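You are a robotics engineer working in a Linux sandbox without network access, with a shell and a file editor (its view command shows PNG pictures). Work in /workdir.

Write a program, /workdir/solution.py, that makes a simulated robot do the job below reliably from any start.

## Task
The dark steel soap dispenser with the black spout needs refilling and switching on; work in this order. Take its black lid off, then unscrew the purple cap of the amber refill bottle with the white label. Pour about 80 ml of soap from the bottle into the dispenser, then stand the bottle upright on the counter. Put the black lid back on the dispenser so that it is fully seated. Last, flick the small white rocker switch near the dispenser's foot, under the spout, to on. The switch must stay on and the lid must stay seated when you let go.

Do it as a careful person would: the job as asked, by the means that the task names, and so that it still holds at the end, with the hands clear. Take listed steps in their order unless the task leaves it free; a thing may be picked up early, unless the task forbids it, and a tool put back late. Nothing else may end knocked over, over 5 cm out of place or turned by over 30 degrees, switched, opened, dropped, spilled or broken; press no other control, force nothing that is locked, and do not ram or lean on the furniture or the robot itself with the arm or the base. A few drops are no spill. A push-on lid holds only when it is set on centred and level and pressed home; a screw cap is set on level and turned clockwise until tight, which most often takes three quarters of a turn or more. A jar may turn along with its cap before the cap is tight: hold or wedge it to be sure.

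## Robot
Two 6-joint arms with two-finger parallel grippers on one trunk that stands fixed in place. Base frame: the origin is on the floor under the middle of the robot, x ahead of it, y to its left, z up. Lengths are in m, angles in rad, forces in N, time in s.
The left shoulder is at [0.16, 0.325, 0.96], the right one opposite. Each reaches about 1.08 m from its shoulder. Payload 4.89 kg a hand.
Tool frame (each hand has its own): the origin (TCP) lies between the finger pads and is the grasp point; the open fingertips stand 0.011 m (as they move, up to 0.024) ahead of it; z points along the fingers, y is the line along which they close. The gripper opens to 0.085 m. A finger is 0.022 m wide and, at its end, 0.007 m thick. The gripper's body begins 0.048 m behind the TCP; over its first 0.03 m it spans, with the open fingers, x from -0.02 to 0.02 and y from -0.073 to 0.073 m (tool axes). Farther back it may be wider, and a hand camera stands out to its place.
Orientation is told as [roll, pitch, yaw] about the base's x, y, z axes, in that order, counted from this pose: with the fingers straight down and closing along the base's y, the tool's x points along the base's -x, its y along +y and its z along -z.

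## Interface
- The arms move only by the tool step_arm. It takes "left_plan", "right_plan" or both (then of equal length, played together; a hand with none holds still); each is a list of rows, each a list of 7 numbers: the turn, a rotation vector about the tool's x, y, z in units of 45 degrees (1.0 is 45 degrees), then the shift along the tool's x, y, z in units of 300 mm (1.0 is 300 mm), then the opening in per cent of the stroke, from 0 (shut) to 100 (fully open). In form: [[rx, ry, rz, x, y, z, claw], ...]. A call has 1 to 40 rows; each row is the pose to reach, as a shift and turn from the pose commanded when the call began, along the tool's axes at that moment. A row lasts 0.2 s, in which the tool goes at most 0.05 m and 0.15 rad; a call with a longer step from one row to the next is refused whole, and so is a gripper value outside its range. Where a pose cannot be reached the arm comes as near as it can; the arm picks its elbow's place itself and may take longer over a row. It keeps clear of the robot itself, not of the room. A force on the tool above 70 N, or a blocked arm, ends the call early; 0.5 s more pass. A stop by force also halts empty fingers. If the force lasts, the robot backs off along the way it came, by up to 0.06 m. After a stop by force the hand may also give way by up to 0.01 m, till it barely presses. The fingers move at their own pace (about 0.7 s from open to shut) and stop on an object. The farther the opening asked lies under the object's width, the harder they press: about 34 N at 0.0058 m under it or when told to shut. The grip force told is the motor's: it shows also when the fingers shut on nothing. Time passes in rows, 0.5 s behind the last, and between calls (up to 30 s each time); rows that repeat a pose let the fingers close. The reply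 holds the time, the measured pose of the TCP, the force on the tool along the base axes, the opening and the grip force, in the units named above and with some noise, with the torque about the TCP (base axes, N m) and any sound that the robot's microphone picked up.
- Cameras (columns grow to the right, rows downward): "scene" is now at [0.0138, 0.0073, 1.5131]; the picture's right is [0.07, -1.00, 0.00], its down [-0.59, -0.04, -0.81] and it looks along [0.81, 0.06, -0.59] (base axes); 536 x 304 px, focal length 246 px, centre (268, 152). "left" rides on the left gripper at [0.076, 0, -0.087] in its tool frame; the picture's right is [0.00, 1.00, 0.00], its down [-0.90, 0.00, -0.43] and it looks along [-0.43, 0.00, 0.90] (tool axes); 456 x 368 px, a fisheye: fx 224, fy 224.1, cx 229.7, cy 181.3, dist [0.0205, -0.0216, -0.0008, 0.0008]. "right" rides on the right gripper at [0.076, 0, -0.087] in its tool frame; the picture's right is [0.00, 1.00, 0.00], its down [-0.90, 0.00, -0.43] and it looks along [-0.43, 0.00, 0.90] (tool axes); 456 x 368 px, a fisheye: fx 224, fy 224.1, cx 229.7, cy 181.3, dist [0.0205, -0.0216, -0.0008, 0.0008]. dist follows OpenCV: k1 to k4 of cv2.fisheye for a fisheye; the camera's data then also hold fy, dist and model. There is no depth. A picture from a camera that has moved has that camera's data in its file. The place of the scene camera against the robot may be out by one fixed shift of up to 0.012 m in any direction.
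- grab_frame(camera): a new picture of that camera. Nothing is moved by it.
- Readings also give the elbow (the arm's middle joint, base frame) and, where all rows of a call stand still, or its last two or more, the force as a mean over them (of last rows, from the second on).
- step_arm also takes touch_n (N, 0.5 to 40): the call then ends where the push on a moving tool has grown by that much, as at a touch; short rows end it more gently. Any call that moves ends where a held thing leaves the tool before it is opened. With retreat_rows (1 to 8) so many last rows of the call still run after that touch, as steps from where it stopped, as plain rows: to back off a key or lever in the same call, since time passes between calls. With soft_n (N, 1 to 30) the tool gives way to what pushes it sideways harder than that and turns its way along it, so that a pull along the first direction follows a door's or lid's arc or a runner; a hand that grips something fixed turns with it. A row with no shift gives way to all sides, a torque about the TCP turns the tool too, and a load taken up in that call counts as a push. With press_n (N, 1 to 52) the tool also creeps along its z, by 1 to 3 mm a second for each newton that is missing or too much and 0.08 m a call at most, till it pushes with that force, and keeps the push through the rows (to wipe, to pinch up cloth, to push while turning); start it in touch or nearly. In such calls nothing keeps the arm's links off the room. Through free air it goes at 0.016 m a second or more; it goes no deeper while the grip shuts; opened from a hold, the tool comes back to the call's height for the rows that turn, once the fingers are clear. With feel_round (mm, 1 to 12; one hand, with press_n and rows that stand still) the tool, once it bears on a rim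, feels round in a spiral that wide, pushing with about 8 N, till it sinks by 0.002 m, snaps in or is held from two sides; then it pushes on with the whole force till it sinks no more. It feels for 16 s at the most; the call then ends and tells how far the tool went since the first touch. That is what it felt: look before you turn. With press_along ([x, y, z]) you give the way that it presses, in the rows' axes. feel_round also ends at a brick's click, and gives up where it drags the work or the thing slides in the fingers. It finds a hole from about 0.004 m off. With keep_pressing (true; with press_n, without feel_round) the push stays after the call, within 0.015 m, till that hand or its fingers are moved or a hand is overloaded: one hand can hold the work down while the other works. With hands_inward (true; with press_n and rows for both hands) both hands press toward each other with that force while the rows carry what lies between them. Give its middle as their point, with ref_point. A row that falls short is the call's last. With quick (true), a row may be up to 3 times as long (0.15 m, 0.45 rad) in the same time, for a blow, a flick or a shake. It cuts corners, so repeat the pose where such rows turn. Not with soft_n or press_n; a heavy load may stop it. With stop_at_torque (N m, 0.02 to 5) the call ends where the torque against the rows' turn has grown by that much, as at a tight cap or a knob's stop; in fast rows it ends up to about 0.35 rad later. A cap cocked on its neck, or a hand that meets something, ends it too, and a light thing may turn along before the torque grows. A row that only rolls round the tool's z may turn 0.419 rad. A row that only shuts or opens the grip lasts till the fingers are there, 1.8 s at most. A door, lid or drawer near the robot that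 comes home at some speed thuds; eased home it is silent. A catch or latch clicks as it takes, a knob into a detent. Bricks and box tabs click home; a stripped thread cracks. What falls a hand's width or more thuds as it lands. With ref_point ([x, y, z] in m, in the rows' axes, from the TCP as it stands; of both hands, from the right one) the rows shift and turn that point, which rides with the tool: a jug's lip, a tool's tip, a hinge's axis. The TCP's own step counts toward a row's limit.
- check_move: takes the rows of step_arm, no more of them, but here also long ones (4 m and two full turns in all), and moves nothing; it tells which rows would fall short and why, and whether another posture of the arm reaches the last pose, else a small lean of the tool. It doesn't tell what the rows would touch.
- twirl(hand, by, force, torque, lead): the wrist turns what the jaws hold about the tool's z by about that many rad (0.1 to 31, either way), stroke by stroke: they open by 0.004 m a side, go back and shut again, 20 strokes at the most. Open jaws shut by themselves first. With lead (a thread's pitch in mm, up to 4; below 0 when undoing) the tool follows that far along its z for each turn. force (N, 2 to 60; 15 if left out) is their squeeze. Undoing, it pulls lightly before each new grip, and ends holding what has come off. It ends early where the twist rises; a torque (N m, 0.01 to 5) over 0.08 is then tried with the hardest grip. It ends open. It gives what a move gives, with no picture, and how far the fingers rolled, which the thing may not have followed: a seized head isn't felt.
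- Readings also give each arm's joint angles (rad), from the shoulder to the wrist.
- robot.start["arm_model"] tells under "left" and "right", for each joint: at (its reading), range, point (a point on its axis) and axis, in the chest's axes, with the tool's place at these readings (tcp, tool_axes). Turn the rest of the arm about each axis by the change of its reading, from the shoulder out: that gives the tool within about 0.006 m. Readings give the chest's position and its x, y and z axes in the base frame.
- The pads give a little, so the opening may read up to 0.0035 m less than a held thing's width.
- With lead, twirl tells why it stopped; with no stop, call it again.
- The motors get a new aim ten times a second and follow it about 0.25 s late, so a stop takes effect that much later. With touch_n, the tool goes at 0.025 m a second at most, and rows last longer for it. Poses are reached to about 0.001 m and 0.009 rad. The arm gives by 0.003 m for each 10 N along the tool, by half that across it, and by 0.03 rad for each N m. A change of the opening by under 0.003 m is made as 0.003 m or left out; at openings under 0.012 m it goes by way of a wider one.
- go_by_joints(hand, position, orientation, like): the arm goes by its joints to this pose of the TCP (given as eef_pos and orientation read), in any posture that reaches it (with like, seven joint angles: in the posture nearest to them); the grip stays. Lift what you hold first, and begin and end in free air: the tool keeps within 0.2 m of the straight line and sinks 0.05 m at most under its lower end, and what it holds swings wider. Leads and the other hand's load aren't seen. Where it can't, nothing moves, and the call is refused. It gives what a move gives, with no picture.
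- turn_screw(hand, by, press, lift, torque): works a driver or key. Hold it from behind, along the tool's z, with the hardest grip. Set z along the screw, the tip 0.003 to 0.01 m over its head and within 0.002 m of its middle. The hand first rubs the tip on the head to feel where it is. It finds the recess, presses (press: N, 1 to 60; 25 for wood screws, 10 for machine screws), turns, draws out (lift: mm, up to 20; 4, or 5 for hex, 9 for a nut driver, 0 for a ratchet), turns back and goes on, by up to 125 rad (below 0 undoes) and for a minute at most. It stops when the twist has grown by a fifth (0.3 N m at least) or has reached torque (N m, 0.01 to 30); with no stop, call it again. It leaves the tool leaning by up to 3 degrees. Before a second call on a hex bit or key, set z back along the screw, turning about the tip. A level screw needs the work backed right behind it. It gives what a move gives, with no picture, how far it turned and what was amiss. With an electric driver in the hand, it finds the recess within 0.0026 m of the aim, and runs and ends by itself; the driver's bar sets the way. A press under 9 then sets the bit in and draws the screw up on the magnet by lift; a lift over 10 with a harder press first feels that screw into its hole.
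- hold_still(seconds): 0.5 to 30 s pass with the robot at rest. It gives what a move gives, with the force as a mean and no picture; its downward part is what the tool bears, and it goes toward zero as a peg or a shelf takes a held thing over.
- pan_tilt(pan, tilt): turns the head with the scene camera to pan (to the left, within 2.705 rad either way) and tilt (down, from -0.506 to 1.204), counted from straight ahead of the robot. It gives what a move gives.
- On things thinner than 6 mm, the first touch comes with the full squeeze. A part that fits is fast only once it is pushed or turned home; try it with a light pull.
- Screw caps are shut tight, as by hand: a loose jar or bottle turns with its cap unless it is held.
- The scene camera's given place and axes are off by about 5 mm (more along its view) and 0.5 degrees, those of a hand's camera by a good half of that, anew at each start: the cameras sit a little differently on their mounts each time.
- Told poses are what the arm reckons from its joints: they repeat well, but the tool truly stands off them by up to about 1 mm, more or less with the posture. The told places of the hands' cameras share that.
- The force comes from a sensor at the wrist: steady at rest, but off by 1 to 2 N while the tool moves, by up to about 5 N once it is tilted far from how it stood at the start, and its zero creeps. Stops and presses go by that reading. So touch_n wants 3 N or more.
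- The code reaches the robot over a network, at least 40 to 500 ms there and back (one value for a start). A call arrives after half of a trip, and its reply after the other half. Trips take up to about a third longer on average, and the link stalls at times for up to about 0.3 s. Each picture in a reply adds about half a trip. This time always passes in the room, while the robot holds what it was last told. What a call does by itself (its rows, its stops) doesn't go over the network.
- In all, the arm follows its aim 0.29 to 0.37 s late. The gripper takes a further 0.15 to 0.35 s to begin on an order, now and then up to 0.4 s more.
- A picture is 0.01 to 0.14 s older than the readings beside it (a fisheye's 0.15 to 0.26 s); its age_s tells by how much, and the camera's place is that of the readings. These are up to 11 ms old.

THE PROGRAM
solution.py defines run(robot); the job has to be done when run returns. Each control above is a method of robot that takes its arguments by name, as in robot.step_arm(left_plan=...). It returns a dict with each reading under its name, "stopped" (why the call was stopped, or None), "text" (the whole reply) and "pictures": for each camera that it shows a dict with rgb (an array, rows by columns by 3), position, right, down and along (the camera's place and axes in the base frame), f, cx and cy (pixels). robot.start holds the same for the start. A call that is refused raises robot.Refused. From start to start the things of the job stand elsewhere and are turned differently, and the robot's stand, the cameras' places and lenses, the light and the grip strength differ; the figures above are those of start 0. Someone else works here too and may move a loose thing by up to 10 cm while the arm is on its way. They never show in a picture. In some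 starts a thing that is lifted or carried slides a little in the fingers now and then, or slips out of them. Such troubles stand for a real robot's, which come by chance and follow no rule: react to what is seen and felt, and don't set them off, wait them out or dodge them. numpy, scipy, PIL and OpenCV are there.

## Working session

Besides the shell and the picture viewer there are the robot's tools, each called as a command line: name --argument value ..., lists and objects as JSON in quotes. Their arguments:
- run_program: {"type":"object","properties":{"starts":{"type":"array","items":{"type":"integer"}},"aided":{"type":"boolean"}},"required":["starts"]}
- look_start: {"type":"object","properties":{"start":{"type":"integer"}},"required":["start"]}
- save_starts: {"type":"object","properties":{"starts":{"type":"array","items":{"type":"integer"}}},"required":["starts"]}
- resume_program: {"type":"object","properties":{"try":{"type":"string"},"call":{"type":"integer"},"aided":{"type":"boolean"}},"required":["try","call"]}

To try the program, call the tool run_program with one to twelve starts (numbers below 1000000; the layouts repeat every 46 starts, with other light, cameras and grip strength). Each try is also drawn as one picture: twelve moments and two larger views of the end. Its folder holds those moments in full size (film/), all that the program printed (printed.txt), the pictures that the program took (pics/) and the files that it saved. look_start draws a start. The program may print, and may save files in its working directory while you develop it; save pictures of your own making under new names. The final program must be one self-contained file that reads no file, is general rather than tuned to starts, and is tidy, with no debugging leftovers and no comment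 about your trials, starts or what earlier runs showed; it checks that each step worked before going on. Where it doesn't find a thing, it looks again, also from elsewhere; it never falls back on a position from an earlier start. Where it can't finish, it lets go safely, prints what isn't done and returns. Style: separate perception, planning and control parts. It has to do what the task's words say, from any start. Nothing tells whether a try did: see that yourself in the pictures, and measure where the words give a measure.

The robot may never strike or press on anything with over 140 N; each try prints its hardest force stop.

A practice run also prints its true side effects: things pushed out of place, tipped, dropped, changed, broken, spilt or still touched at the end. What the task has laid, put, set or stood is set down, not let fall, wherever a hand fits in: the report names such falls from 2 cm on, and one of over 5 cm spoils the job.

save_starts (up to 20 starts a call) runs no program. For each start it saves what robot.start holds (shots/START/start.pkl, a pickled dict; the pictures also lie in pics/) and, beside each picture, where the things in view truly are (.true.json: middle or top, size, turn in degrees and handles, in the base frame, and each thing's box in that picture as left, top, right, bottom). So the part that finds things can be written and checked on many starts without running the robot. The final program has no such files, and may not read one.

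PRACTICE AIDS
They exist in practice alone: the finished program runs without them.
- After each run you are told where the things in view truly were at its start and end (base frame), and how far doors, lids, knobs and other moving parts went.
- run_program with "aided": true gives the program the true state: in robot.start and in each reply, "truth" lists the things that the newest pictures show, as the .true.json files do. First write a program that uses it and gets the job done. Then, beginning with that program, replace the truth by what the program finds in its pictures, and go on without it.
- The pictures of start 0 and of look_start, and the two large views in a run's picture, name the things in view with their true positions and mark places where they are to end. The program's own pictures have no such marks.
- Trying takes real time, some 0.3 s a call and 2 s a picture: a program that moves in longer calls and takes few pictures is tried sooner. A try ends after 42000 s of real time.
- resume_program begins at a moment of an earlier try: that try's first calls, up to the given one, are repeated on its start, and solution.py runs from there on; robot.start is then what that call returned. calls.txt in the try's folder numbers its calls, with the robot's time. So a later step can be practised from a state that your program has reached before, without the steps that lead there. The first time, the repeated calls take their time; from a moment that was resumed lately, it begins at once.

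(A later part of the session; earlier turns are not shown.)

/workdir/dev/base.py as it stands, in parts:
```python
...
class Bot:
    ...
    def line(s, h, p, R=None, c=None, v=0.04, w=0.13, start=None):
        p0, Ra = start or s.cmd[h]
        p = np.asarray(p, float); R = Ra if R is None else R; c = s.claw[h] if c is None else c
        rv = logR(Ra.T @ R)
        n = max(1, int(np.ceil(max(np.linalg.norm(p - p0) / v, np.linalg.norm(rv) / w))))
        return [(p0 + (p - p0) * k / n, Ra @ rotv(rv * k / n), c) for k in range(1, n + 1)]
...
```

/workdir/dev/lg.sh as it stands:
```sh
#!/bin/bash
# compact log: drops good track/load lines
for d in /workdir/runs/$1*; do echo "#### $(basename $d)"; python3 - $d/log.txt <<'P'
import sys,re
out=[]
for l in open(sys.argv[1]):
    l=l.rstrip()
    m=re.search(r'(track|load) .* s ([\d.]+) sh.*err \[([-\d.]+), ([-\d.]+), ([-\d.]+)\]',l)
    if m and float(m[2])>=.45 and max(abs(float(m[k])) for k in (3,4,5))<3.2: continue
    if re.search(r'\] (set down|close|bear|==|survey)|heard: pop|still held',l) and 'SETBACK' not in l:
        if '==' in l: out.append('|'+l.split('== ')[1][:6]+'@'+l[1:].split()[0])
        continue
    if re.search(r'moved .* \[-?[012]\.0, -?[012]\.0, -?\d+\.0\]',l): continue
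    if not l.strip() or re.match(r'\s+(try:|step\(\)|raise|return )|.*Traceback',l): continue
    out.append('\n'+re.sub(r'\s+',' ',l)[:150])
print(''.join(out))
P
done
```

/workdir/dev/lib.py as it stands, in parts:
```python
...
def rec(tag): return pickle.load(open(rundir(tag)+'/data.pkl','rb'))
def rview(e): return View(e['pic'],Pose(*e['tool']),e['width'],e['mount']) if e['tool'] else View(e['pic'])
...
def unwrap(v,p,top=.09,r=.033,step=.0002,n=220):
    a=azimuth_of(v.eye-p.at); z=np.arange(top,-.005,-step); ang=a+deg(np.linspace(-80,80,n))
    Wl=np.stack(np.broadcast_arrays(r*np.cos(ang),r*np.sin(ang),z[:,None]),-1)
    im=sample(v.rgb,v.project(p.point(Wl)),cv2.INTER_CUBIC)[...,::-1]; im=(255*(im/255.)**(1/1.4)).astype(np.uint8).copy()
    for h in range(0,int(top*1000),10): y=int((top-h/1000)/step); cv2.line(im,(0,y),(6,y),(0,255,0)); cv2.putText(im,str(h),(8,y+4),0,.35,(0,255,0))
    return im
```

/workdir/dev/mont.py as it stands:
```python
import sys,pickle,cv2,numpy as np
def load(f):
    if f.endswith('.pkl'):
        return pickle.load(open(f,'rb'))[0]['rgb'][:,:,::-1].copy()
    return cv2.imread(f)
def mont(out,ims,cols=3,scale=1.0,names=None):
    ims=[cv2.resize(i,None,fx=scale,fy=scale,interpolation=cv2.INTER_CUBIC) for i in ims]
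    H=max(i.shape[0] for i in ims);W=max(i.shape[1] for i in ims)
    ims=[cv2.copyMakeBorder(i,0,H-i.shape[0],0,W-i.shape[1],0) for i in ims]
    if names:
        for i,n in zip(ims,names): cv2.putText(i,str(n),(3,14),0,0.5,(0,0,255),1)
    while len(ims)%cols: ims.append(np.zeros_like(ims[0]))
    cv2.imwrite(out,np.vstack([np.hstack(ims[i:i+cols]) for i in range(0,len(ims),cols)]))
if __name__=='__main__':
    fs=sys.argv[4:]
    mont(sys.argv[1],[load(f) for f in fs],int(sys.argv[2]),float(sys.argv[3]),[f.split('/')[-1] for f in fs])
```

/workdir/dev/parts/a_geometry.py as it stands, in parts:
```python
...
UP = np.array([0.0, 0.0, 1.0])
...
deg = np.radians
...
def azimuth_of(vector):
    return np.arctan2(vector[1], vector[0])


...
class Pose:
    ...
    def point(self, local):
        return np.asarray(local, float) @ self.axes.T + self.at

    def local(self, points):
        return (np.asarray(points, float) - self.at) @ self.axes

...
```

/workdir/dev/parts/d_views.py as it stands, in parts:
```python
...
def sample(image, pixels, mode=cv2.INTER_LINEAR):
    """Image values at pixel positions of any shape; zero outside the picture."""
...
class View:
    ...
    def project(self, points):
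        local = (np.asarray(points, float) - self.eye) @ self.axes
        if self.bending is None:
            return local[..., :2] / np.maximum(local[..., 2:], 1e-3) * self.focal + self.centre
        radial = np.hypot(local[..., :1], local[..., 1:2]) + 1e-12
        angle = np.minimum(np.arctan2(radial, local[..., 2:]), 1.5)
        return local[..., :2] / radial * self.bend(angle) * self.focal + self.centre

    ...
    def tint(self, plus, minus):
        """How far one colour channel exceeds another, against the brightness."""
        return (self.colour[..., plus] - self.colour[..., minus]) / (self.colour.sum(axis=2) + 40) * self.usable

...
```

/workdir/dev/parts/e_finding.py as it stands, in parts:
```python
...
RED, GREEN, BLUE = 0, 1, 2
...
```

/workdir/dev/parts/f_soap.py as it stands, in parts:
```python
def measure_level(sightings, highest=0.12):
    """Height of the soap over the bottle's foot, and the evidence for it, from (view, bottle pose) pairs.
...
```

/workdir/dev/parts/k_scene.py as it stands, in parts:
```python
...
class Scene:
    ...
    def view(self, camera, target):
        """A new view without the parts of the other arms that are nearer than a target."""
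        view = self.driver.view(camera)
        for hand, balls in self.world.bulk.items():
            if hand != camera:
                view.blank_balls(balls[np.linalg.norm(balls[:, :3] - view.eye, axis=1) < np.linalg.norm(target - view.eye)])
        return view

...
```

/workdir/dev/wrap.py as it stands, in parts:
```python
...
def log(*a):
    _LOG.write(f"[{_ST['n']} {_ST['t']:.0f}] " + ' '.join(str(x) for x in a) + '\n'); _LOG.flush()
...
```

```bash
cd /workdir/dev; cat parts/k_*.py parts/l_*.py; cat lib.py
```

```text
# ======================================================================================
# Control: keeping track of the things
# ======================================================================================

WORKSPACE, WORKSPACE_REACH = np.array([0.8, 0.0, 0.88]), (0.33, 0.65)
SURVEY_POSES = {  # the last of each is where the hand waits
    LEFT: [viewing_pose((0.56, -0.05, 1.34), 0.0, deg(45), 0.0), viewing_pose((0.52, 0.34, 1.32), deg(-10), deg(48), 0.0)],
    RIGHT: [side_pose((0.60, -0.22, 1.22), deg(15), deg(24)), side_pose((0.58, -0.44, 1.18), deg(22), deg(18))],
}
FOUND, CERTAIN = 0.36, 0.5  # outline scores


class Scene:
    """Where the things are: those that stand free, and those in the hands."""

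    def __init__(self, driver, arms):
        self.driver, self.arms = driver, arms
        self.shapes = {"dispenser": CLOSED_DISPENSER, "bottle": CAPPED_BOTTLE, "lid": LID, "cap": CAP}
        self.places, self.loads, self.counter = {}, {LEFT: None, RIGHT: None}, None
        self.seen_in = {}  # the latest views of each thing since it last moved

    def carried(self, hand):
        """The hand's load, unless that stands on the counter."""
        load = self.loads[hand]
        return load if load and load.name not in self.places else None

    @property
    def world(self):
        world = World(self.arms, self.counter, dict(self.places))
        for hand in OTHER:
            world = world.with_arm(hand, [self.driver.pose(hand)], self.driver.width(hand), self.carried(hand))
        return world

    def view(self, camera, target):
        """A new view without the parts of the other arms that are nearer than a target."""
        view = self.driver.view(camera)
        for hand, balls in self.world.bulk.items():
            if hand != camera:
                view.blank_balls(balls[np.linalg.norm(balls[:, :3] - view.eye, axis=1) < np.linalg.norm(target - view.eye)])
        return view

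    def put(self, name, place):
        self.places[name], self.seen_in[name] = place, []

    def search(self, name, views, middle, reach):
        if name == "bottle":
            return search_bottle(self.shapes[name], views, middle, reach)
        return (search_dispenser if name == "dispenser" else search_lid)(self.shapes[name], views, middle, reach)

    def survey(self, views):
        """Finds the bottle, the counter that it stands on, and the dispenser."""
        bottle = search_bottle(self.shapes["bottle"], views, WORKSPACE, WORKSPACE_REACH, 0.12)
        require(bottle.score >= FOUND, "the bottle is not in sight")
        dispenser = self.search("dispenser", views, np.r_[WORKSPACE[:2], bottle.pose.at[2]], WORKSPACE_REACH)
        require(dispenser.score >= FOUND, "the dispenser is not in sight")
        found = {"bottle": bottle.pose, "dispenser": dispenser.pose}
        self.counter = Counter(views, np.mean([pose.at[2] for pose in found.values()]), [(self.shapes[name], pose) for name, pose in found.items()])
        for name, pose in found.items():
            self.put(name, pose)

    def track(self, name, hand):
        """Looks at a standing thing with a hand's camera: where it was, and round about if it is not there."""
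        before, shape = self.places[name], self.shapes[name]
        yaw = FIXED if name in ("bottle", "cap") else 0.1
        view = self.view(hand, before.at + UP * 0.1)
        match = fit_outline(shape, [view], before, standing_spread(0.006, 0.001, yaw), (9, 6, 4, 3, 2, 2))
        if match.score < CERTAIN:
            views = [view] + [self.view(camera, before.at) for camera in ("scene", OTHER[hand])]
            for guess in (self.search(name, chosen, before.at, 0.13).pose for chosen in (views, views[:1])):
                other = fit_outline(shape, [view], guess, standing_spread(0.006, 0.001, yaw), (9, 6, 4, 3, 2, 2))
                match = other if other.score > match.score + 0.03 and other.shown > 0.25 else match
        require(match.score >= FOUND, f"the {name} is not where it was")
        distance, angle = before.gap_to(match.pose)
        self.seen_in[name] = (self.seen_in[name][-2:] if distance < 0.004 and angle < 0.1 else []) + [view]
        self.places[name] = fit_outline(shape, self.seen_in[name], match.pose, standing_spread(0.004, 0.002, yaw), (3, 2, 2)).pose
        return self.places[name]

    def check_load(self, hand):
        """Looks how the load sits between the pads, where it may have slid or tilted."""
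        load, tool = self.loads[hand], self.driver.pose(hand)
        require(abs(self.driver.width(hand) - GRIP_WIDTH[load.name]) < 0.008, f"the {load.name} is not in the hand")
        shape, views, guess = self.shapes[load.name], [self.driver.view(hand)], tool @ load.seat
        spin = 0.05 if load.name in ("lid", "dispenser") else FIXED
        still = fit_outline(shape, views, guess, [0.001, 0.0005, 0.001, FIXED, 0.01, spin], (3, 2, 2), tool.axes)
        slid = fit_outline(shape, views, guess, [0.006, 0.0005, 0.004, FIXED, 0.08, spin], (16, 10, 6, 4, 3, 2), tool.axes)
        if slid.score > max(still.score + 0.08, FOUND):
            self.loads[hand] = Load(load.name, tool.inverse() @ slid.pose)
        return self.loads[hand]


# ======================================================================================
# Control: handling
# ======================================================================================

class Hands:
    """Travelling, grasping, carrying and setting down, each checked as it goes."""

    def __init__(self, driver, scene):
        self.driver, self.scene = driver, scene

    def travel(self, hand, goal, touching=()):
        load = self.scene.carried(hand)
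        path = self.scene.world.route(hand, self.driver.pose(hand), goal, self.driver.width(hand), load, touching, 0.02 if load else 0.035)
        self.driver.follow(hand, require(path, f"the {hand} hand has no free way")[1:] or [goal])

    def park(self, hand):
        self.travel(hand, SURVEY_POSES[hand][-1])

    def approach(self, hand, name, plan, standoff=STANDOFF):
        """Brings the open fingers round a standing thing. It is looked at before each stretch of the way,
        and the grasp is planned anew if it has moved."""
        for _ in range(4):
            planned_for, grasp = self.scene.places[name], require(plan(self.scene.world), f"there is no room to reach the {name}")
            relative = planned_for.inverse() @ grasp
            lookout = grasp.backed(1.7 * standoff).raised(0.4 * standoff)
            far = self.driver.pose(hand).gap_to(grasp)[0] > 2 * standoff and self.scene.world.clearance(hand, [lookout], WIDE_OPEN) >= AMPLE
            for stage in (None, 1.0, 0.5, 0.0) if far else (1.0, 0.5, 0.0):
                goal = lookout if stage is None else (self.scene.places[name] @ relative).backed(stage * standoff)
                if stage in (None, 1.0):
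                    self.travel(hand, goal)
                else:
                    self.driver.move(hand, goal, 0.01, touch_n=8)
                distance, angle = planned_for.gap_to(self.scene.track(name, hand))
                if distance > 0.015 or angle > 0.2:
                    self.driver.move(hand, goal if stage is None else goal.backed((1 - stage) * standoff))
                    break
            else:
                self.driver.move(hand, self.scene.places[name] @ relative, 0.004, touch_n=8)
                return
        raise Setback(f"the {name} does not stay where it is")

    def close(self, hand, name, place):
        width = self.driver.grip(hand, 0.0)
        seat = self.driver.pose(hand).inverse() @ place
        middle = seat.point((BODY_X if name == "dispenser" else 0.0, 0.0, 0.0))
        self.scene.loads[hand] = Load(name, seat.shifted([0.0, -middle[1], 0.0]))
        require(abs(width - GRIP_WIDTH[name]) < 0.006, f"the fingers did not close on the {name}")

    def grasp(self, hand, name, plan):
        if not self.scene.loads[hand]:
            self.approach(hand, name, plan)
            self.close(hand, name, self.scene.places[name])

    def lift(self, hand):
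        """Takes the load just off the counter; things are carried low, so that a slip does no harm."""
        if not self.scene.carried(hand):
            self.driver.move(hand, self.driver.pose(hand).raised(LIFT), 0.004)
            del self.scene.places[self.scene.loads[hand].name]
        return self.scene.check_load(hand)

    def set_down(self, hand, place):
        """Carries the load to a place and lowers it until the counter bears it; the grip stays."""
        name = self.lift(hand).name
        for _ in range(2):
            self.travel(hand, (place @ self.scene.loads[hand].seat.inverse()).raised(LIFT), [name])
            if max((self.driver.pose(hand) @ self.scene.check_load(hand).seat).gap_to(place.raised(LIFT)) * np.array([1, 0.1])) < 0.004:
                break
        require(self.driver.push(hand, -UP * (LIFT + 0.012), 0.0012, touch_n=3.5), f"the {name} did not meet the counter")
        rests = self.driver.pose(hand) @ self.scene.loads[hand].seat
        self.scene.put(name, Pose.standing(np.r_[rests.at[:2], place.at[2]], 0.0 if name in ("bottle", "cap") else rests.yaw))

    def release(self, hand, standoff=STANDOFF):
        self.driver.grip(hand, WIDE_OPEN)
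        self.scene.loads[hand] = None
        self.driver.move(hand, self.driver.pose(hand).backed(standoff), 0.015)

    def bear_down(self, hand, newtons):
        """Presses the load down with about so much force; the arm's give serves as the spring."""
        for _ in range(4):
            missing = newtons - self.driver.force(hand)[2]
            if abs(missing) < 0.15 * newtons + 1:
                break
            self.driver.push(hand, -UP * np.clip(missing * 0.0003, -0.006, 0.004))


# ======================================================================================
# The job
# ======================================================================================

WANTED_ML, SHORT_ML = 80.0, 9.0
CLEAR_LEVEL = 4.0  # lead of the best soap level over any other


class Job:
    def __init__(self, robot):
        self.driver = Driver(robot)
        self.scene = Scene(self.driver, {hand: Arm(robot.start, hand) for hand in OTHER})
        self.hands = Hands(self.driver, self.scene)
        self.first_view = View(robot.start["pictures"]["scene"])
        self.moved, self.turned = np.zeros(3), 0.0  # what the robot itself has done to the dispenser's place
        self.bottle_home = self.first_level = None

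    @property
    def dispenser_home(self):
        here = self.scene.places["dispenser"]
        return Pose.standing(here.at - self.moved, here.yaw - self.turned)

    def reserved(self):
        """Balls over the place that the dispenser goes back to."""
        return placed(CARRIED["dispenser"], self.dispenser_home)

    def look_round(self):
        driver, views = self.driver, []
        driver.call("pan_tilt", pan=0.0, tilt=0.62)
        driver.move(RIGHT, Pose(np.array([0.45, -0.45, 1.25]), FINGERS_DOWN), 0.04)
        driver.go_by_joints(RIGHT, SURVEY_POSES[RIGHT][-1], self.scene.arms[RIGHT].joints(SURVEY_POSES[RIGHT][-1]))
        for hand in (LEFT, RIGHT):
            for pose in SURVEY_POSES[hand]:
                driver.move(hand, pose, 0.04)
                views.append(self.scene.view(hand, WORKSPACE))
        self.scene.survey(views + [self.scene.view("scene", WORKSPACE)])
        self.bottle_home = self.scene.places["bottle"].at

    def carry_dispenser(self, place):
        before = self.scene.places["dispenser"]
        self.hands.set_down(LEFT, place)
        self.moved = self.moved + self.scene.places["dispenser"].at - before.at
        self.turned = wrap(self.turned + self.scene.places["dispenser"].yaw - before.yaw)

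    def move_dispenser(self, place):
        self.hands.grasp(LEFT, "dispenser", lambda world: plan_body_grip(world, place))
        self.carry_dispenser(place)
        self.hands.release(LEFT)

    def move_bottle(self, wish, suits, clear_of):
        self.hands.grasp(RIGHT, "bottle", plan_bottle_grasp)
        world, load = self.scene.world, self.scene.loads[RIGHT]
        place = plan_bottle_place(world, load, world.spots_for("bottle", wish, clear_of), suits)
        self.hands.set_down(RIGHT, require(place, "there is no place for the bottle"))

    def bring_within_reach(self, *needs):
        """Moves the dispenser if, and only as far as, the planners in `needs` cannot find a way otherwise."""
        world = self.scene.world.without_arms()
        if not all(need(world.having(bottle=None)) for need in needs):
            self.move_dispenser(require(plan_dispenser_place(world, needs), "the dispenser is out of reach"))
            self.hands.park(LEFT)

    def take_lid_off(self):
        scene, hands, driver = self.scene, self.hands, self.driver
        self.bring_within_reach(plan_steadying, plan_pour)
        if not plan_steadying(scene.world):
            hold = plan_steadying(scene.world.having(bottle=None))
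            swept = scene.world.with_arm(RIGHT, way_in(hold), WIDE_OPEN).bulk[RIGHT]
            self.move_bottle(scene.places["bottle"].at, lambda world: True, np.vstack([swept, self.reserved()]))
            hands.release(RIGHT)
        hands.grasp(RIGHT, "dispenser", plan_steadying)
        hands.approach(LEFT, "dispenser", plan_lid_pull, LID_STANDOFF)
        hands.close(LEFT, "lid", scene.places["dispenser"] @ LID_SEAT)
        driver.push(LEFT, UP * 0.035, 0.0015)
        load = scene.check_load(LEFT)
        require(abs(driver.force(LEFT)[2]) < 4, "the lid does not come off")
        scene.shapes["dispenser"] = OPEN_DISPENSER
        wish = scene.places["dispenser"].at + 0.16 * heading(deg(100))
        place = plan_rest(scene.world, load, driver.pose(LEFT) @ load.seat, wish, self.reserved())
        hands.set_down(LEFT, require(place, "there is no place for the lid"))
        hands.release(LEFT)
        scene.track("lid", LEFT)
        hands.release(RIGHT)
        hands.park(LEFT)

    def unscrew_cap(self):
        scene, hands, driver = self.scene, self.hands, self.driver
        if self.first_level is None:
            level, lead = self.gauge_soap((RIGHT, LEFT), 4)
            require(lead >= CLEAR_LEVEL / 2, "the soap's level does not show")
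            self.first_level = level
        hands.grasp(RIGHT, "bottle", plan_bottle_grasp)
        if not plan_twist(scene.world):
            self.move_bottle(scene.places["bottle"].at, plan_twist, ())
        hands.approach(LEFT, "bottle", plan_twist, CAP_STANDOFF)
        for _ in range(3):
            if "still held" in driver.call("twirl", hand=LEFT, by=-7, force=30, torque=2, lead=-3)["text"]:
                break
        hands.close(LEFT, "cap", Pose(driver.pose(LEFT).at - UP * (CAP_GRIP_HEIGHT - CAP_BOTTOM)))
        driver.move(LEFT, driver.pose(LEFT).raised(0.03), 0.004, touch_n=8)
        scene.shapes["bottle"] = OPEN_BOTTLE
        load = scene.check_load(LEFT)
        wish = scene.places["bottle"].at + 0.12 * heading(deg(90))
        place = plan_rest(scene.world, load, driver.pose(LEFT) @ load.seat, wish, self.reserved())
        hands.set_down(LEFT, require(place, "there is no place for the cap"))
        hands.release(LEFT)

    def gauge_soap(self, cameras, looks, highest=0.12):
        """The level in the standing bottle and how clearly it shows, from one side after another."""
        sightings, level, lead = [], 0.0, 0.0
        for hand in cameras:
            for pose in plan_looks(self.scene.world, hand, self.scene.places["bottle"].at + UP * 0.05, 0.26, deg(58))[:looks]:
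                self.hands.travel(hand, pose.shifted(np.zeros(3)))
                place = self.scene.track("bottle", hand)
                sightings.append((self.scene.seen_in["bottle"][-1], place))
                level, lead = measure_level(sightings, highest)
                if lead >= CLEAR_LEVEL and len(sightings) > 1:
                    break
            if hand == LEFT:
                self.hands.park(LEFT)
            if lead >= CLEAR_LEVEL:
                break
        return level, lead

    def pour_soap(self):
        """Tips the bottle to the angle at which all but the wanted amount stays in, and tops up if that fell short."""
        keep = (self.first_level - BOTTLE_FLOOR) * ML_PER_METRE - WANTED_ML
        tilt = tilt_leaving(keep)
        for _ in range(3):
            self.tip_bottle(tilt)
            self.stand_bottle()
            level, lead = self.gauge_soap((RIGHT,), 2, self.first_level)
            left = (level - BOTTLE_FLOOR) * ML_PER_METRE
            if lead < CLEAR_LEVEL / 2 or left < max(keep, 0) + SHORT_ML:
                self.hands.park(RIGHT)
                return
            tilt += tilt_leaving(keep) - tilt_leaving(left)
        raise Setback("too little soap comes out")

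    def tip_bottle(self, tilt):
        scene, hands, driver = self.scene, self.hands, self.driver
        hands.grasp(RIGHT, "bottle", plan_bottle_grasp)
        pour = require(plan_pour(scene.world, scene.loads[RIGHT]), "there is no room to pour")
        dispenser, load = scene.places["dispenser"], scene.loads[RIGHT]
        busy = scene.world.with_arm(RIGHT, pour.sweep(dispenser, load.seat) + [driver.pose(RIGHT)], GRIP_WIDTH["bottle"], load)
        hands.travel(LEFT, require(plan_looks(busy, LEFT, dispenser.at + UP * 0.13, 0.3, deg(45)), "there is no view of the dispenser")[0])
        scene.track("dispenser", LEFT)
        hands.travel(RIGHT, pour.pose(scene.places["dispenser"], hands.lift(RIGHT).seat, 0.0))
        self.roll_bottle(pour, 0.0, deg(70))
        self.roll_bottle(pour, deg(70), tilt)
        driver.wait(6)
        self.roll_bottle(pour, tilt, deg(75))
        driver.wait(1.5)
        self.roll_bottle(pour, deg(75), 0.0)

    def roll_bottle(self, pour, start, end):
        seat, dispenser = self.scene.check_load(RIGHT).seat, self.scene.track("dispenser", LEFT)
        tilts = np.linspace(start, end, int(abs(end - start) / deg(4)) + 2)
        self.driver.follow(RIGHT, [pour.pose(dispenser, seat, tilt) for tilt in tilts])

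    def stand_bottle(self):
        """Stands the bottle about where it was, but clear of the hand's way to the switch."""
        scene = self.scene
        switching = plan_switching(scene.world.having(bottle=None))
        keep = [self.reserved(), np.array([(*scene.places["dispenser"].at, 0.14)])]
        if switching:
            keep.append(scene.world.with_arm(RIGHT, switching[2].sweep(switching[1]), 0.0).bulk[RIGHT])
        self.move_bottle(self.bottle_home, lambda world: True, np.vstack(keep))
        self.hands.release(RIGHT)

    def seat_lid(self):
        scene, hands, driver = self.scene, self.hands, self.driver
        hands.grasp(LEFT, "lid", plan_lid_pick)
        hands.lift(LEFT)
        scene.put("dispenser", scene.places["dispenser"])
        for height in (LID_STANDOFF, 0.035):
            hands.travel(LEFT, (scene.places["dispenser"] @ LID_SEAT @ scene.loads[LEFT].seat.inverse()).raised(height))
            scene.track("dispenser", LEFT)
        seat = scene.check_load(LEFT).seat
        for offset in [np.zeros(3), *ring([0.003], 0.0, count=6)]:
            goal = scene.places["dispenser"] @ LID_SEAT.shifted(offset) @ seat.inverse()
            driver.move(LEFT, goal.raised(0.012), 0.008)
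            driver.move(LEFT, goal.raised(0.007), 0.008)
            require(driver.push(LEFT, -UP * 0.018, 0.0012, touch_n=4), "the lid did not meet the rim")
            driver.sounds.clear()
            for newtons in (18, 28, 40):
                hands.bear_down(LEFT, newtons)
                if "snap" in driver.sounds:
                    break
            if "snap" in driver.sounds:
                break
        require("snap" in driver.sounds, "the lid does not snap on")
        hands.bear_down(LEFT, 3)
        scene.shapes["dispenser"] = CLOSED_DISPENSER
        hands.release(LEFT, LID_STANDOFF)

    def switch_on(self):
        scene, hands, driver = self.scene, self.hands, self.driver
        hands.grasp(LEFT, "dispenser", lambda world: require(plan_switching(world), "the switch is out of reach")[0])
        _, place, poke = require(plan_switching(scene.world, [driver.pose(LEFT)]), "the switch is out of reach")
        if max(place.gap_to(scene.places["dispenser"])) > 0.001:
            self.carry_dispenser(place)
        driver.grip(RIGHT, 0.0)
        driver.sounds.clear()
        hands.bear_down(LEFT, 12)
        hands.travel(RIGHT, poke.ready(scene.places["dispenser"]).backed(0.07))
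        dispenser = scene.track("dispenser", RIGHT)
        driver.move(RIGHT, poke.ready(dispenser), 0.01, touch_n=6)
        driver.push(RIGHT, poke.pose(dispenser, 0.012).at - driver.pose(RIGHT).at, 0.001, touch_n=10)
        driver.move(RIGHT, poke.ready(dispenser), 0.008)
        driver.move(RIGHT, poke.ready(dispenser).backed(0.09))
        hands.bear_down(LEFT, 3)
        require("click" in driver.sounds, "the switch did not click")
        hands.park(RIGHT)

    def put_dispenser_back(self):
        if np.linalg.norm(self.moved) > 0.015 or abs(self.turned) > deg(8):
            if self.scene.loads[LEFT] and carrying_room(self.scene.world, self.driver.pose(LEFT), self.dispenser_home) < MARGIN:
                self.hands.release(LEFT)
            self.move_dispenser(self.dispenser_home)
        if self.scene.loads[LEFT]:
            self.hands.release(LEFT)
        self.hands.park(LEFT)

    def steps(self):
        return [self.look_round, self.take_lid_off, self.unscrew_cap, self.pour_soap, self.seat_lid,
                self.switch_on, self.put_dispenser_back]


def run(robot):
    job = Job(robot)
    for step in job.steps():
        step()
import sys,glob,pickle,os,time
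sys.path.insert(0,'/workdir/dev')
from mont import mont
for _f in sorted(glob.glob('/workdir/dev/parts/*.py')): exec(compile(open(_f).read(),_f,'exec'))
np.set_printoptions(precision=4, suppress=True, linewidth=200)
def data():
    out={}
    for f in sorted(glob.glob('/workdir/runs/01[12]_start*/data.pkl')):
        out[int(f.split('start')[1].split('/')[0])]={k:v for k,v in pickle.load(open(f,'rb')).items() if isinstance(v,dict)}
    return out
def mkview(e,mount=np.zeros(3)):
    if e['pic'].get('model')!='fisheye': return View(e['pic'])
    return View(e['pic'],Pose(*e['pose']),e['width'],mount)
def tdisp(T):
    d=T['sensor soap dispenser']; sp=np.radians(d['yaw']-90)
    c=np.array(d['centre'])-0.0375*heading(sp)
    if 'dispenser lid' in T and np.linalg.norm(c[:2]-T['dispenser lid']['centre'][:2])<.002: c=(c+T['dispenser lid']['centre'])/2
    c[2]=0.875; return Pose.standing(c,sp)
def tbot(T):
    c=np.array(T['soap refill bottle']['centre']); c[2]-=0.099; return Pose.standing(c)
def overlay(v,P,box=None,k=4,pad=12,col=(0,0,255),gain=1.0):
    uv=v.project(P) if P.shape[-1]==3 else P
    if box is None:
        lo=np.maximum(uv.min(0)-pad,0).astype(int); hi=np.minimum(uv.max(0)+pad,v.rgb.shape[1::-1]).astype(int)
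    else: lo,hi=np.array(box[:2]),np.array(box[2:])
    im=(255*(v.rgb[lo[1]:hi[1],lo[0]:hi[0],::-1]/255.)**(1/gain)).astype(np.uint8)
    im=cv2.resize(im,None,fx=k,fy=k,interpolation=cv2.INTER_CUBIC)
    for u in uv: cv2.circle(im,tuple(np.round((u-lo+0.5)*k-0.5).astype(int).tolist()),1,col,-1)
    return im
def rundir(tag): return sorted(glob.glob(f'/workdir/runs/*{tag}*'))[-1]
def rec(tag): return pickle.load(open(rundir(tag)+'/data.pkl','rb'))
def rview(e): return View(e['pic'],Pose(*e['tool']),e['width'],e['mount']) if e['tool'] else View(e['pic'])
def world_of(st):
    arms={h:Arm(st['start'],h) for h in OTHER}; C=Counter.__new__(Counter); C.__dict__.update(st['counter'])
    W=World(arms,C,{n:Pose(*p) for n,p in st['places'].items()}); tools={h:Pose(*p) for h,p in st['tools'].items()}
    loads={h:l and Load(l[0],Pose(*l[1])) for h,l in st['loads'].items()}
    for h in OTHER: W=W.with_arm(h,[tools[h]],GRIP_WIDTH[loads[h].name] if loads[h] else st['opening'][h],loads[h] if loads[h] and loads[h].name not in W.things else None)
    return W,tools,loads
def why(W,hand,pose,width,load=None,touching=()):
    j=W.arms[hand].joints(pose)
    if j is None: return 'unreachable'
    b=W.balls(hand,pose,width,load); P,r=b[:,:3],b[:,3]; top,cl=W.counter.distance(P)-r
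    g={'top':top,'clutter':cl,**{n:(distance_to(n,p,P)-r)[:-4 if n in touching else None] for n,p in W.things.items()}}
    o=W.bulk.get(OTHER[hand],())
    if len(o): g['other']=(cdist(P,o[:,:3])-r[:,None]-o[:,3]).min(axis=1)-.005
    return {'slack':round(float(W.arms[hand].slack(j)),3),**{k:(round(float(v.min()),3),int(v.argmin())) for k,v in g.items()}}
def mapimg(C): return cv2.resize(cv2.applyColorMap(np.clip((C.top+.02)*750,0,255).astype(np.uint8),cv2.COLORMAP_JET)[20:150,30:310][::-1,::-1],None,fx=2,fy=2,interpolation=cv2.INTER_NEAREST)
def show(R,idx,size=(456,368),cols=4,out='/workdir/v/m.png',gain=1.4,draw=True):
    ims=[]
    for i in idx:
        e=R['views'][i]; v=rview(e); im=(255*(v.rgb[...,::-1]/255.)**(1/gain)).astype(np.uint8); im=cv2.resize(im,None,fx=2,fy=2,interpolation=cv2.INTER_CUBIC)
        for kind,name,at,axes in e.get('tags',[]) if draw else []:
            P,_,_={'lid':LID,'cap':CAP,'bottle':OPEN_BOTTLE,'dispenser':OPEN_DISPENSER}[name].edges(Pose(at,axes),v.eye,.006)
            for u in v.project(P): cv2.circle(im,tuple(np.round(u*2+.5).astype(int).tolist()),2,(0,0,255),-1)
        im=cv2.resize(im,size,interpolation=cv2.INTER_AREA); cv2.putText(im,str(i),(4,16),0,.6,(0,255,0),2); ims.append(im)
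    while len(ims)%cols: ims.append(ims[0]*0)
    cv2.imwrite(out,np.vstack([np.hstack(ims[k:k+cols]) for k in range(0,len(ims),cols)]))
_NM = {'dispenser': 'sensor soap dispenser', 'bottle': 'soap refill bottle', 'lid': 'dispenser lid', 'cap': 'bottle cap'}
def true(e,name):
    t=e['truth'].get(_NM[name]); c=np.array(t['centre'],float)
    if name=='dispenser':
        yaw=np.radians(t['yaw']-90); c=c-0.0375*heading(yaw); c[2]-=0.086; return Pose.standing(c,yaw)
    return Pose.standing(c-UP*{'bottle':0.099,'lid':0.007,'cap':0.008}[name],np.radians(t.get('yaw',0)-90))
def unwrap(v,p,top=.09,r=.033,step=.0002,n=220):
    a=azimuth_of(v.eye-p.at); z=np.arange(top,-.005,-step); ang=a+deg(np.linspace(-80,80,n))
    Wl=np.stack(np.broadcast_arrays(r*np.cos(ang),r*np.sin(ang),z[:,None]),-1)
    im=sample(v.rgb,v.project(p.point(Wl)),cv2.INTER_CUBIC)[...,::-1]; im=(255*(im/255.)**(1/1.4)).astype(np.uint8).copy()
    for h in range(0,int(top*1000),10): y=int((top-h/1000)/step); cv2.line(im,(0,y),(6,y),(0,255,0)); cv2.putText(im,str(h),(8,y+4),0,.35,(0,255,0))
    return im
```

```bash
cd /workdir/dev; ./lg.sh 022 | cut -c1-170; cat > /tmp/a.py <<'E'
exec(open('/workdir/dev/lib.py').read())
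R=rec('022_start13'); 
idx=[i for i,e in enumerate(R['views']) if e['step']=='unscrew_cap' and e.get('tags')]
print(idx)
ims=[unwrap(rview(R['views'][i]),Pose(*R['views'][i]['tags'][0][2:]),top=.14,step=.0004,n=200) for i in idx]
R0=rec('022_start0')
idx0=[i for i,e in enumerate(R0['views']) if e['step'] in('unscrew_cap','pour_soap') and e.get('tags') and e['tags'][0][:2]==('track','bottle') and np.linalg.norm(rview(e).eye-e['tags'][0][2]-UP*.05)>.25 and e['camera']=='right']
print(idx0)
cv2.imwrite('/workdir/v/m.png',np.hstack(ims))
E
python3 /tmp/a.py
```

```text
#### 022_start0
|look_r@0|take_l@12|unscre@42
[46 98] gauge 33.7 6.9 v17|pour_s@76
[78 186] track dispenser left v29 s 0.41 sh 0.95 err [-2.0, 1.1, -0.8] yaw 0.4 lean 0.0
[95 223] tipped 115.2
[105 240] gauge 10.8 5.6 v42
[132 295] tipped 118.7
[142 312] gauge 12.2 1.0 v59|seat_l@143
[159 345] track dispenser left v67 s 0.39 sh 1.00 err [-1.1, 2.0, -0.7] yaw -0.1 lean 0.0 2.4s
[163 350] track dispenser left v70 s 0.40 sh 1.00 err [-0.1, 0.7, -0.1] yaw -0.2 lean 0.0 2.6s
[172 370] step_arm None ['heard: snap']|switch@179
[187 402] SETBACK the switch is out of reach
 _, place, poke = require(plan_switching(scene.world, [driver.pose(LEFT)]), "the switch is out of reach")
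<run_path>.Setback: the switch is out of reach
#### 022_start13
|look_r@0|take_l@12|unscre@44
[52 89] travel ['left'] SETBACK the left hand has no free way score 0.67
[52 89] gauge_soap [] SETBACK the left hand has no free way score 0.67
[52 89] SETBACK the left hand has no free way
 level, lead = self.gauge_soap((RIGHT, LEFT), 4)
 self.hands.travel(hand, pose.shifted(np.zeros(3)))
 self.driver.follow(hand, require(path, f"the {hand} hand has no free way")[1:] or [goal])
<run_path>.Setback: the left hand has no free way
#### 022_start8
|look_r@0|take_l@12|unscre@59
[63 105] gauge 34.4 7.8 v23
[88 161] travel ['left'] SETBACK the left hand has no free way score 0.9
[88 161] set_down ['left'] SETBACK the left hand has no free way score 0.9
[88 161] SETBACK the left hand has no free way
 hands.set_down(LEFT, require(place, "there is no place for the cap"))
 self.travel(hand, (place @ self.scene.loads[hand].seat.inverse()).raised(LIFT), [name])
 self.driver.follow(hand, require(path, f"the {hand} hand has no free way")[1:] or [goal])
<run_path>.Setback: the left hand has no free way
[17, 18, 19, 20]
[16, 17, 41, 42, 58, 59]
```

View /workdir/v/m.png

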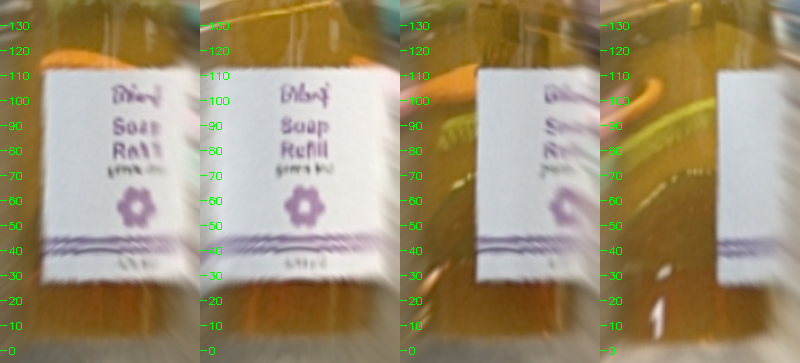

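```bash
cd /workdir/dev; cat > /tmp/a.py <<'E'
exec(open('/workdir/dev/lib.py').read())
def S(R,i): return (rview(R['views'][i]),Pose(*R['views'][i]['tags'][0][2:]))
R=rec('022_start13')
for c in ([17],[18],[19],[20],[17,18,19],[17,18,19,20],[19,20]): print(c,np.round(measure_level([S(R,i) for i in c]),4))
R0=rec('022_start0')
for c in ([16],[17],[41],[42],[58],[59]): print(c,np.round(measure_level([S(R0,i) for i in c]),4))
ims=[unwrap(*S(R0,i),top=.07,step=.0002,n=160) for i in (16,17,41,42,58,59)]
cv2.imwrite('/workdir/v/m.png',np.hstack(ims))
print([ (k, np.round(t['centre'],3).tolist(), {a:b for a,b in t.items() if a not in ('name','centre','box','size')}) for k,t in R0['views'][42]['truth'].items() if 'bottle' in k or 'soap' in k])
E
python3 /tmp/a.py; cat /workdir/runs/022_start0/*.txt | grep -i -E "ml|soap" | head -10 | cut -c1-300
```

```text
[17] [0.1213 2.1854]
[18] [0.1176 1.412 ]
[19] [0.1213 1.0417]
[20] [0.1214 0.1326]
[17, 18, 19] [0.1214 1.0381]
[17, 18, 19, 20] [0.1214 2.2119]
[19, 20] [0.1213 2.2156]
[16] [0.0338 3.4917]
[17] [0.0335 2.7253]
[41] [0.0107 0.5218]
[42] [0.0108 0.1546]
[58] [0.0483 1.5335]
[59] [0.0489 2.219 ]
[('sensor soap dispenser', [0.819, 0.033, 0.961], {'yaw': 40.0, 'tilt': 0, 'foot_top_z': [0.875, 1.047]}), ('soap refill bottle', [0.843, -0.307, 0.974], {'yaw': 113.0, 'tilt': 0, 'foot_top_z': [0.875, 1.073]}), ('bottle cap', [0.706, 0.155, 0.883], {'yaw': 70.0, 'tilt': 0, 'foot_top_z': [0.875, 0.891]})]
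[55 113]    moved soap refill bottle [0.0, 0.0, 7.0] 113.0 113.0
[76 179] == pour_soap
[79 186]    moved soap refill bottle [0.0, 0.0, 8.0] 135.0 135.0
[116 256]    moved soap refill bottle [0.0, 0.0, 8.0] 113.0 113.0
```

View /workdir/v/m.png

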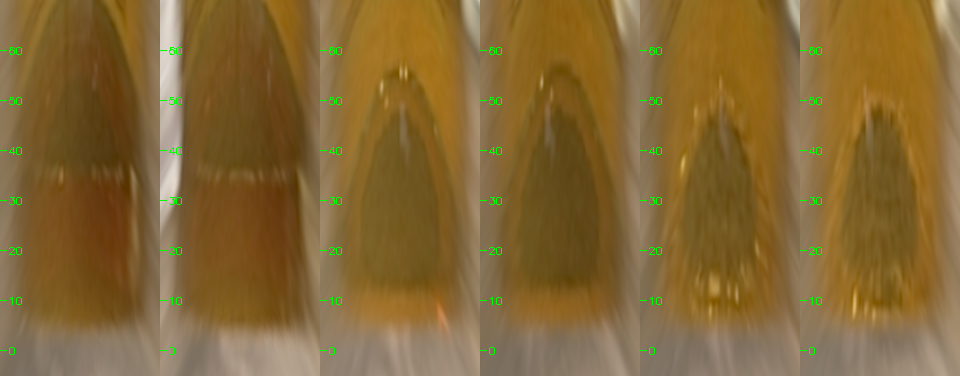

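```bash
cd /workdir/dev; cat > /tmp/a.py <<'E'
exec(open('/workdir/dev/lib.py').read())
def S(R,i): return (rview(R['views'][i]),Pose(*R['views'][i]['tags'][0][2:]))
def prof(view,bottle,highest=.12):
    heights = np.arange(0.0, highest + 0.005, 0.00025); out=[]
    away = azimuth_of(-bottle.local(view.eye))
    for side, mix in ((0.0, np.array([0.5, 0.5, 0.0])), (np.pi, np.array([-1.5, 1.5, 0.0]))):
        angles = away + side + deg(np.linspace(-70, 70, 40) if side == 0 else np.linspace(-50, 50, 20))
        wall = np.stack(np.broadcast_arrays(0.0315 * np.cos(angles), 0.0315 * np.sin(angles), heights[:, None]), axis=-1)
        pixels = view.project(bottle.point(wall))
        tone = np.log(sample(view.colour, pixels) + 10) @ mix
        glass = ndimage.minimum_filter(sample(view.tint(RED, BLUE), pixels) > 0.17, (25, 3))
        step = np.minimum(*[np.roll(tone, -span, axis=0) - np.roll(tone, span, axis=0) for span in (4, 9)])
        out.append((np.clip(step, -0.25, 0.25) * glass).sum(axis=1))
    return heights,out
R=rec('022_start13'); R0=rec('022_start0')
ims=[]
for RR,i in ((R,17),(R,19),(R,20),(R0,16)):
    v,b=S(RR,i); h,(f,n)=prof(v,b)
    uv=v.project(b.point(UP*.08)); lo=np.maximum(uv-[60,100],0).astype(int)
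    im=cv2.resize((255*(v.rgb[lo[1]:lo[1]+200,lo[0]:lo[0]+120,::-1]/255.)**(1/1.4)).astype(np.uint8),(240,400),interpolation=cv2.INTER_CUBIC)
    g=np.zeros((400,90,3),np.uint8)
    for arr,c in ((f,(0,255,0)),(n,(0,0,255))):
        cv2.polylines(g,[np.column_stack([20+arr*20,399-h*3200]).astype(np.int32)[12:-12]],False,c)
    cv2.line(g,(0,399-int(.034*3200)),(10,399-int(.034*3200)),(255,255,255))
    ims+= [im,g]
cv2.imwrite('/workdir/v/m.png',np.hstack(ims))
E
python3 /tmp/a.py
```

```text
(no output)
```

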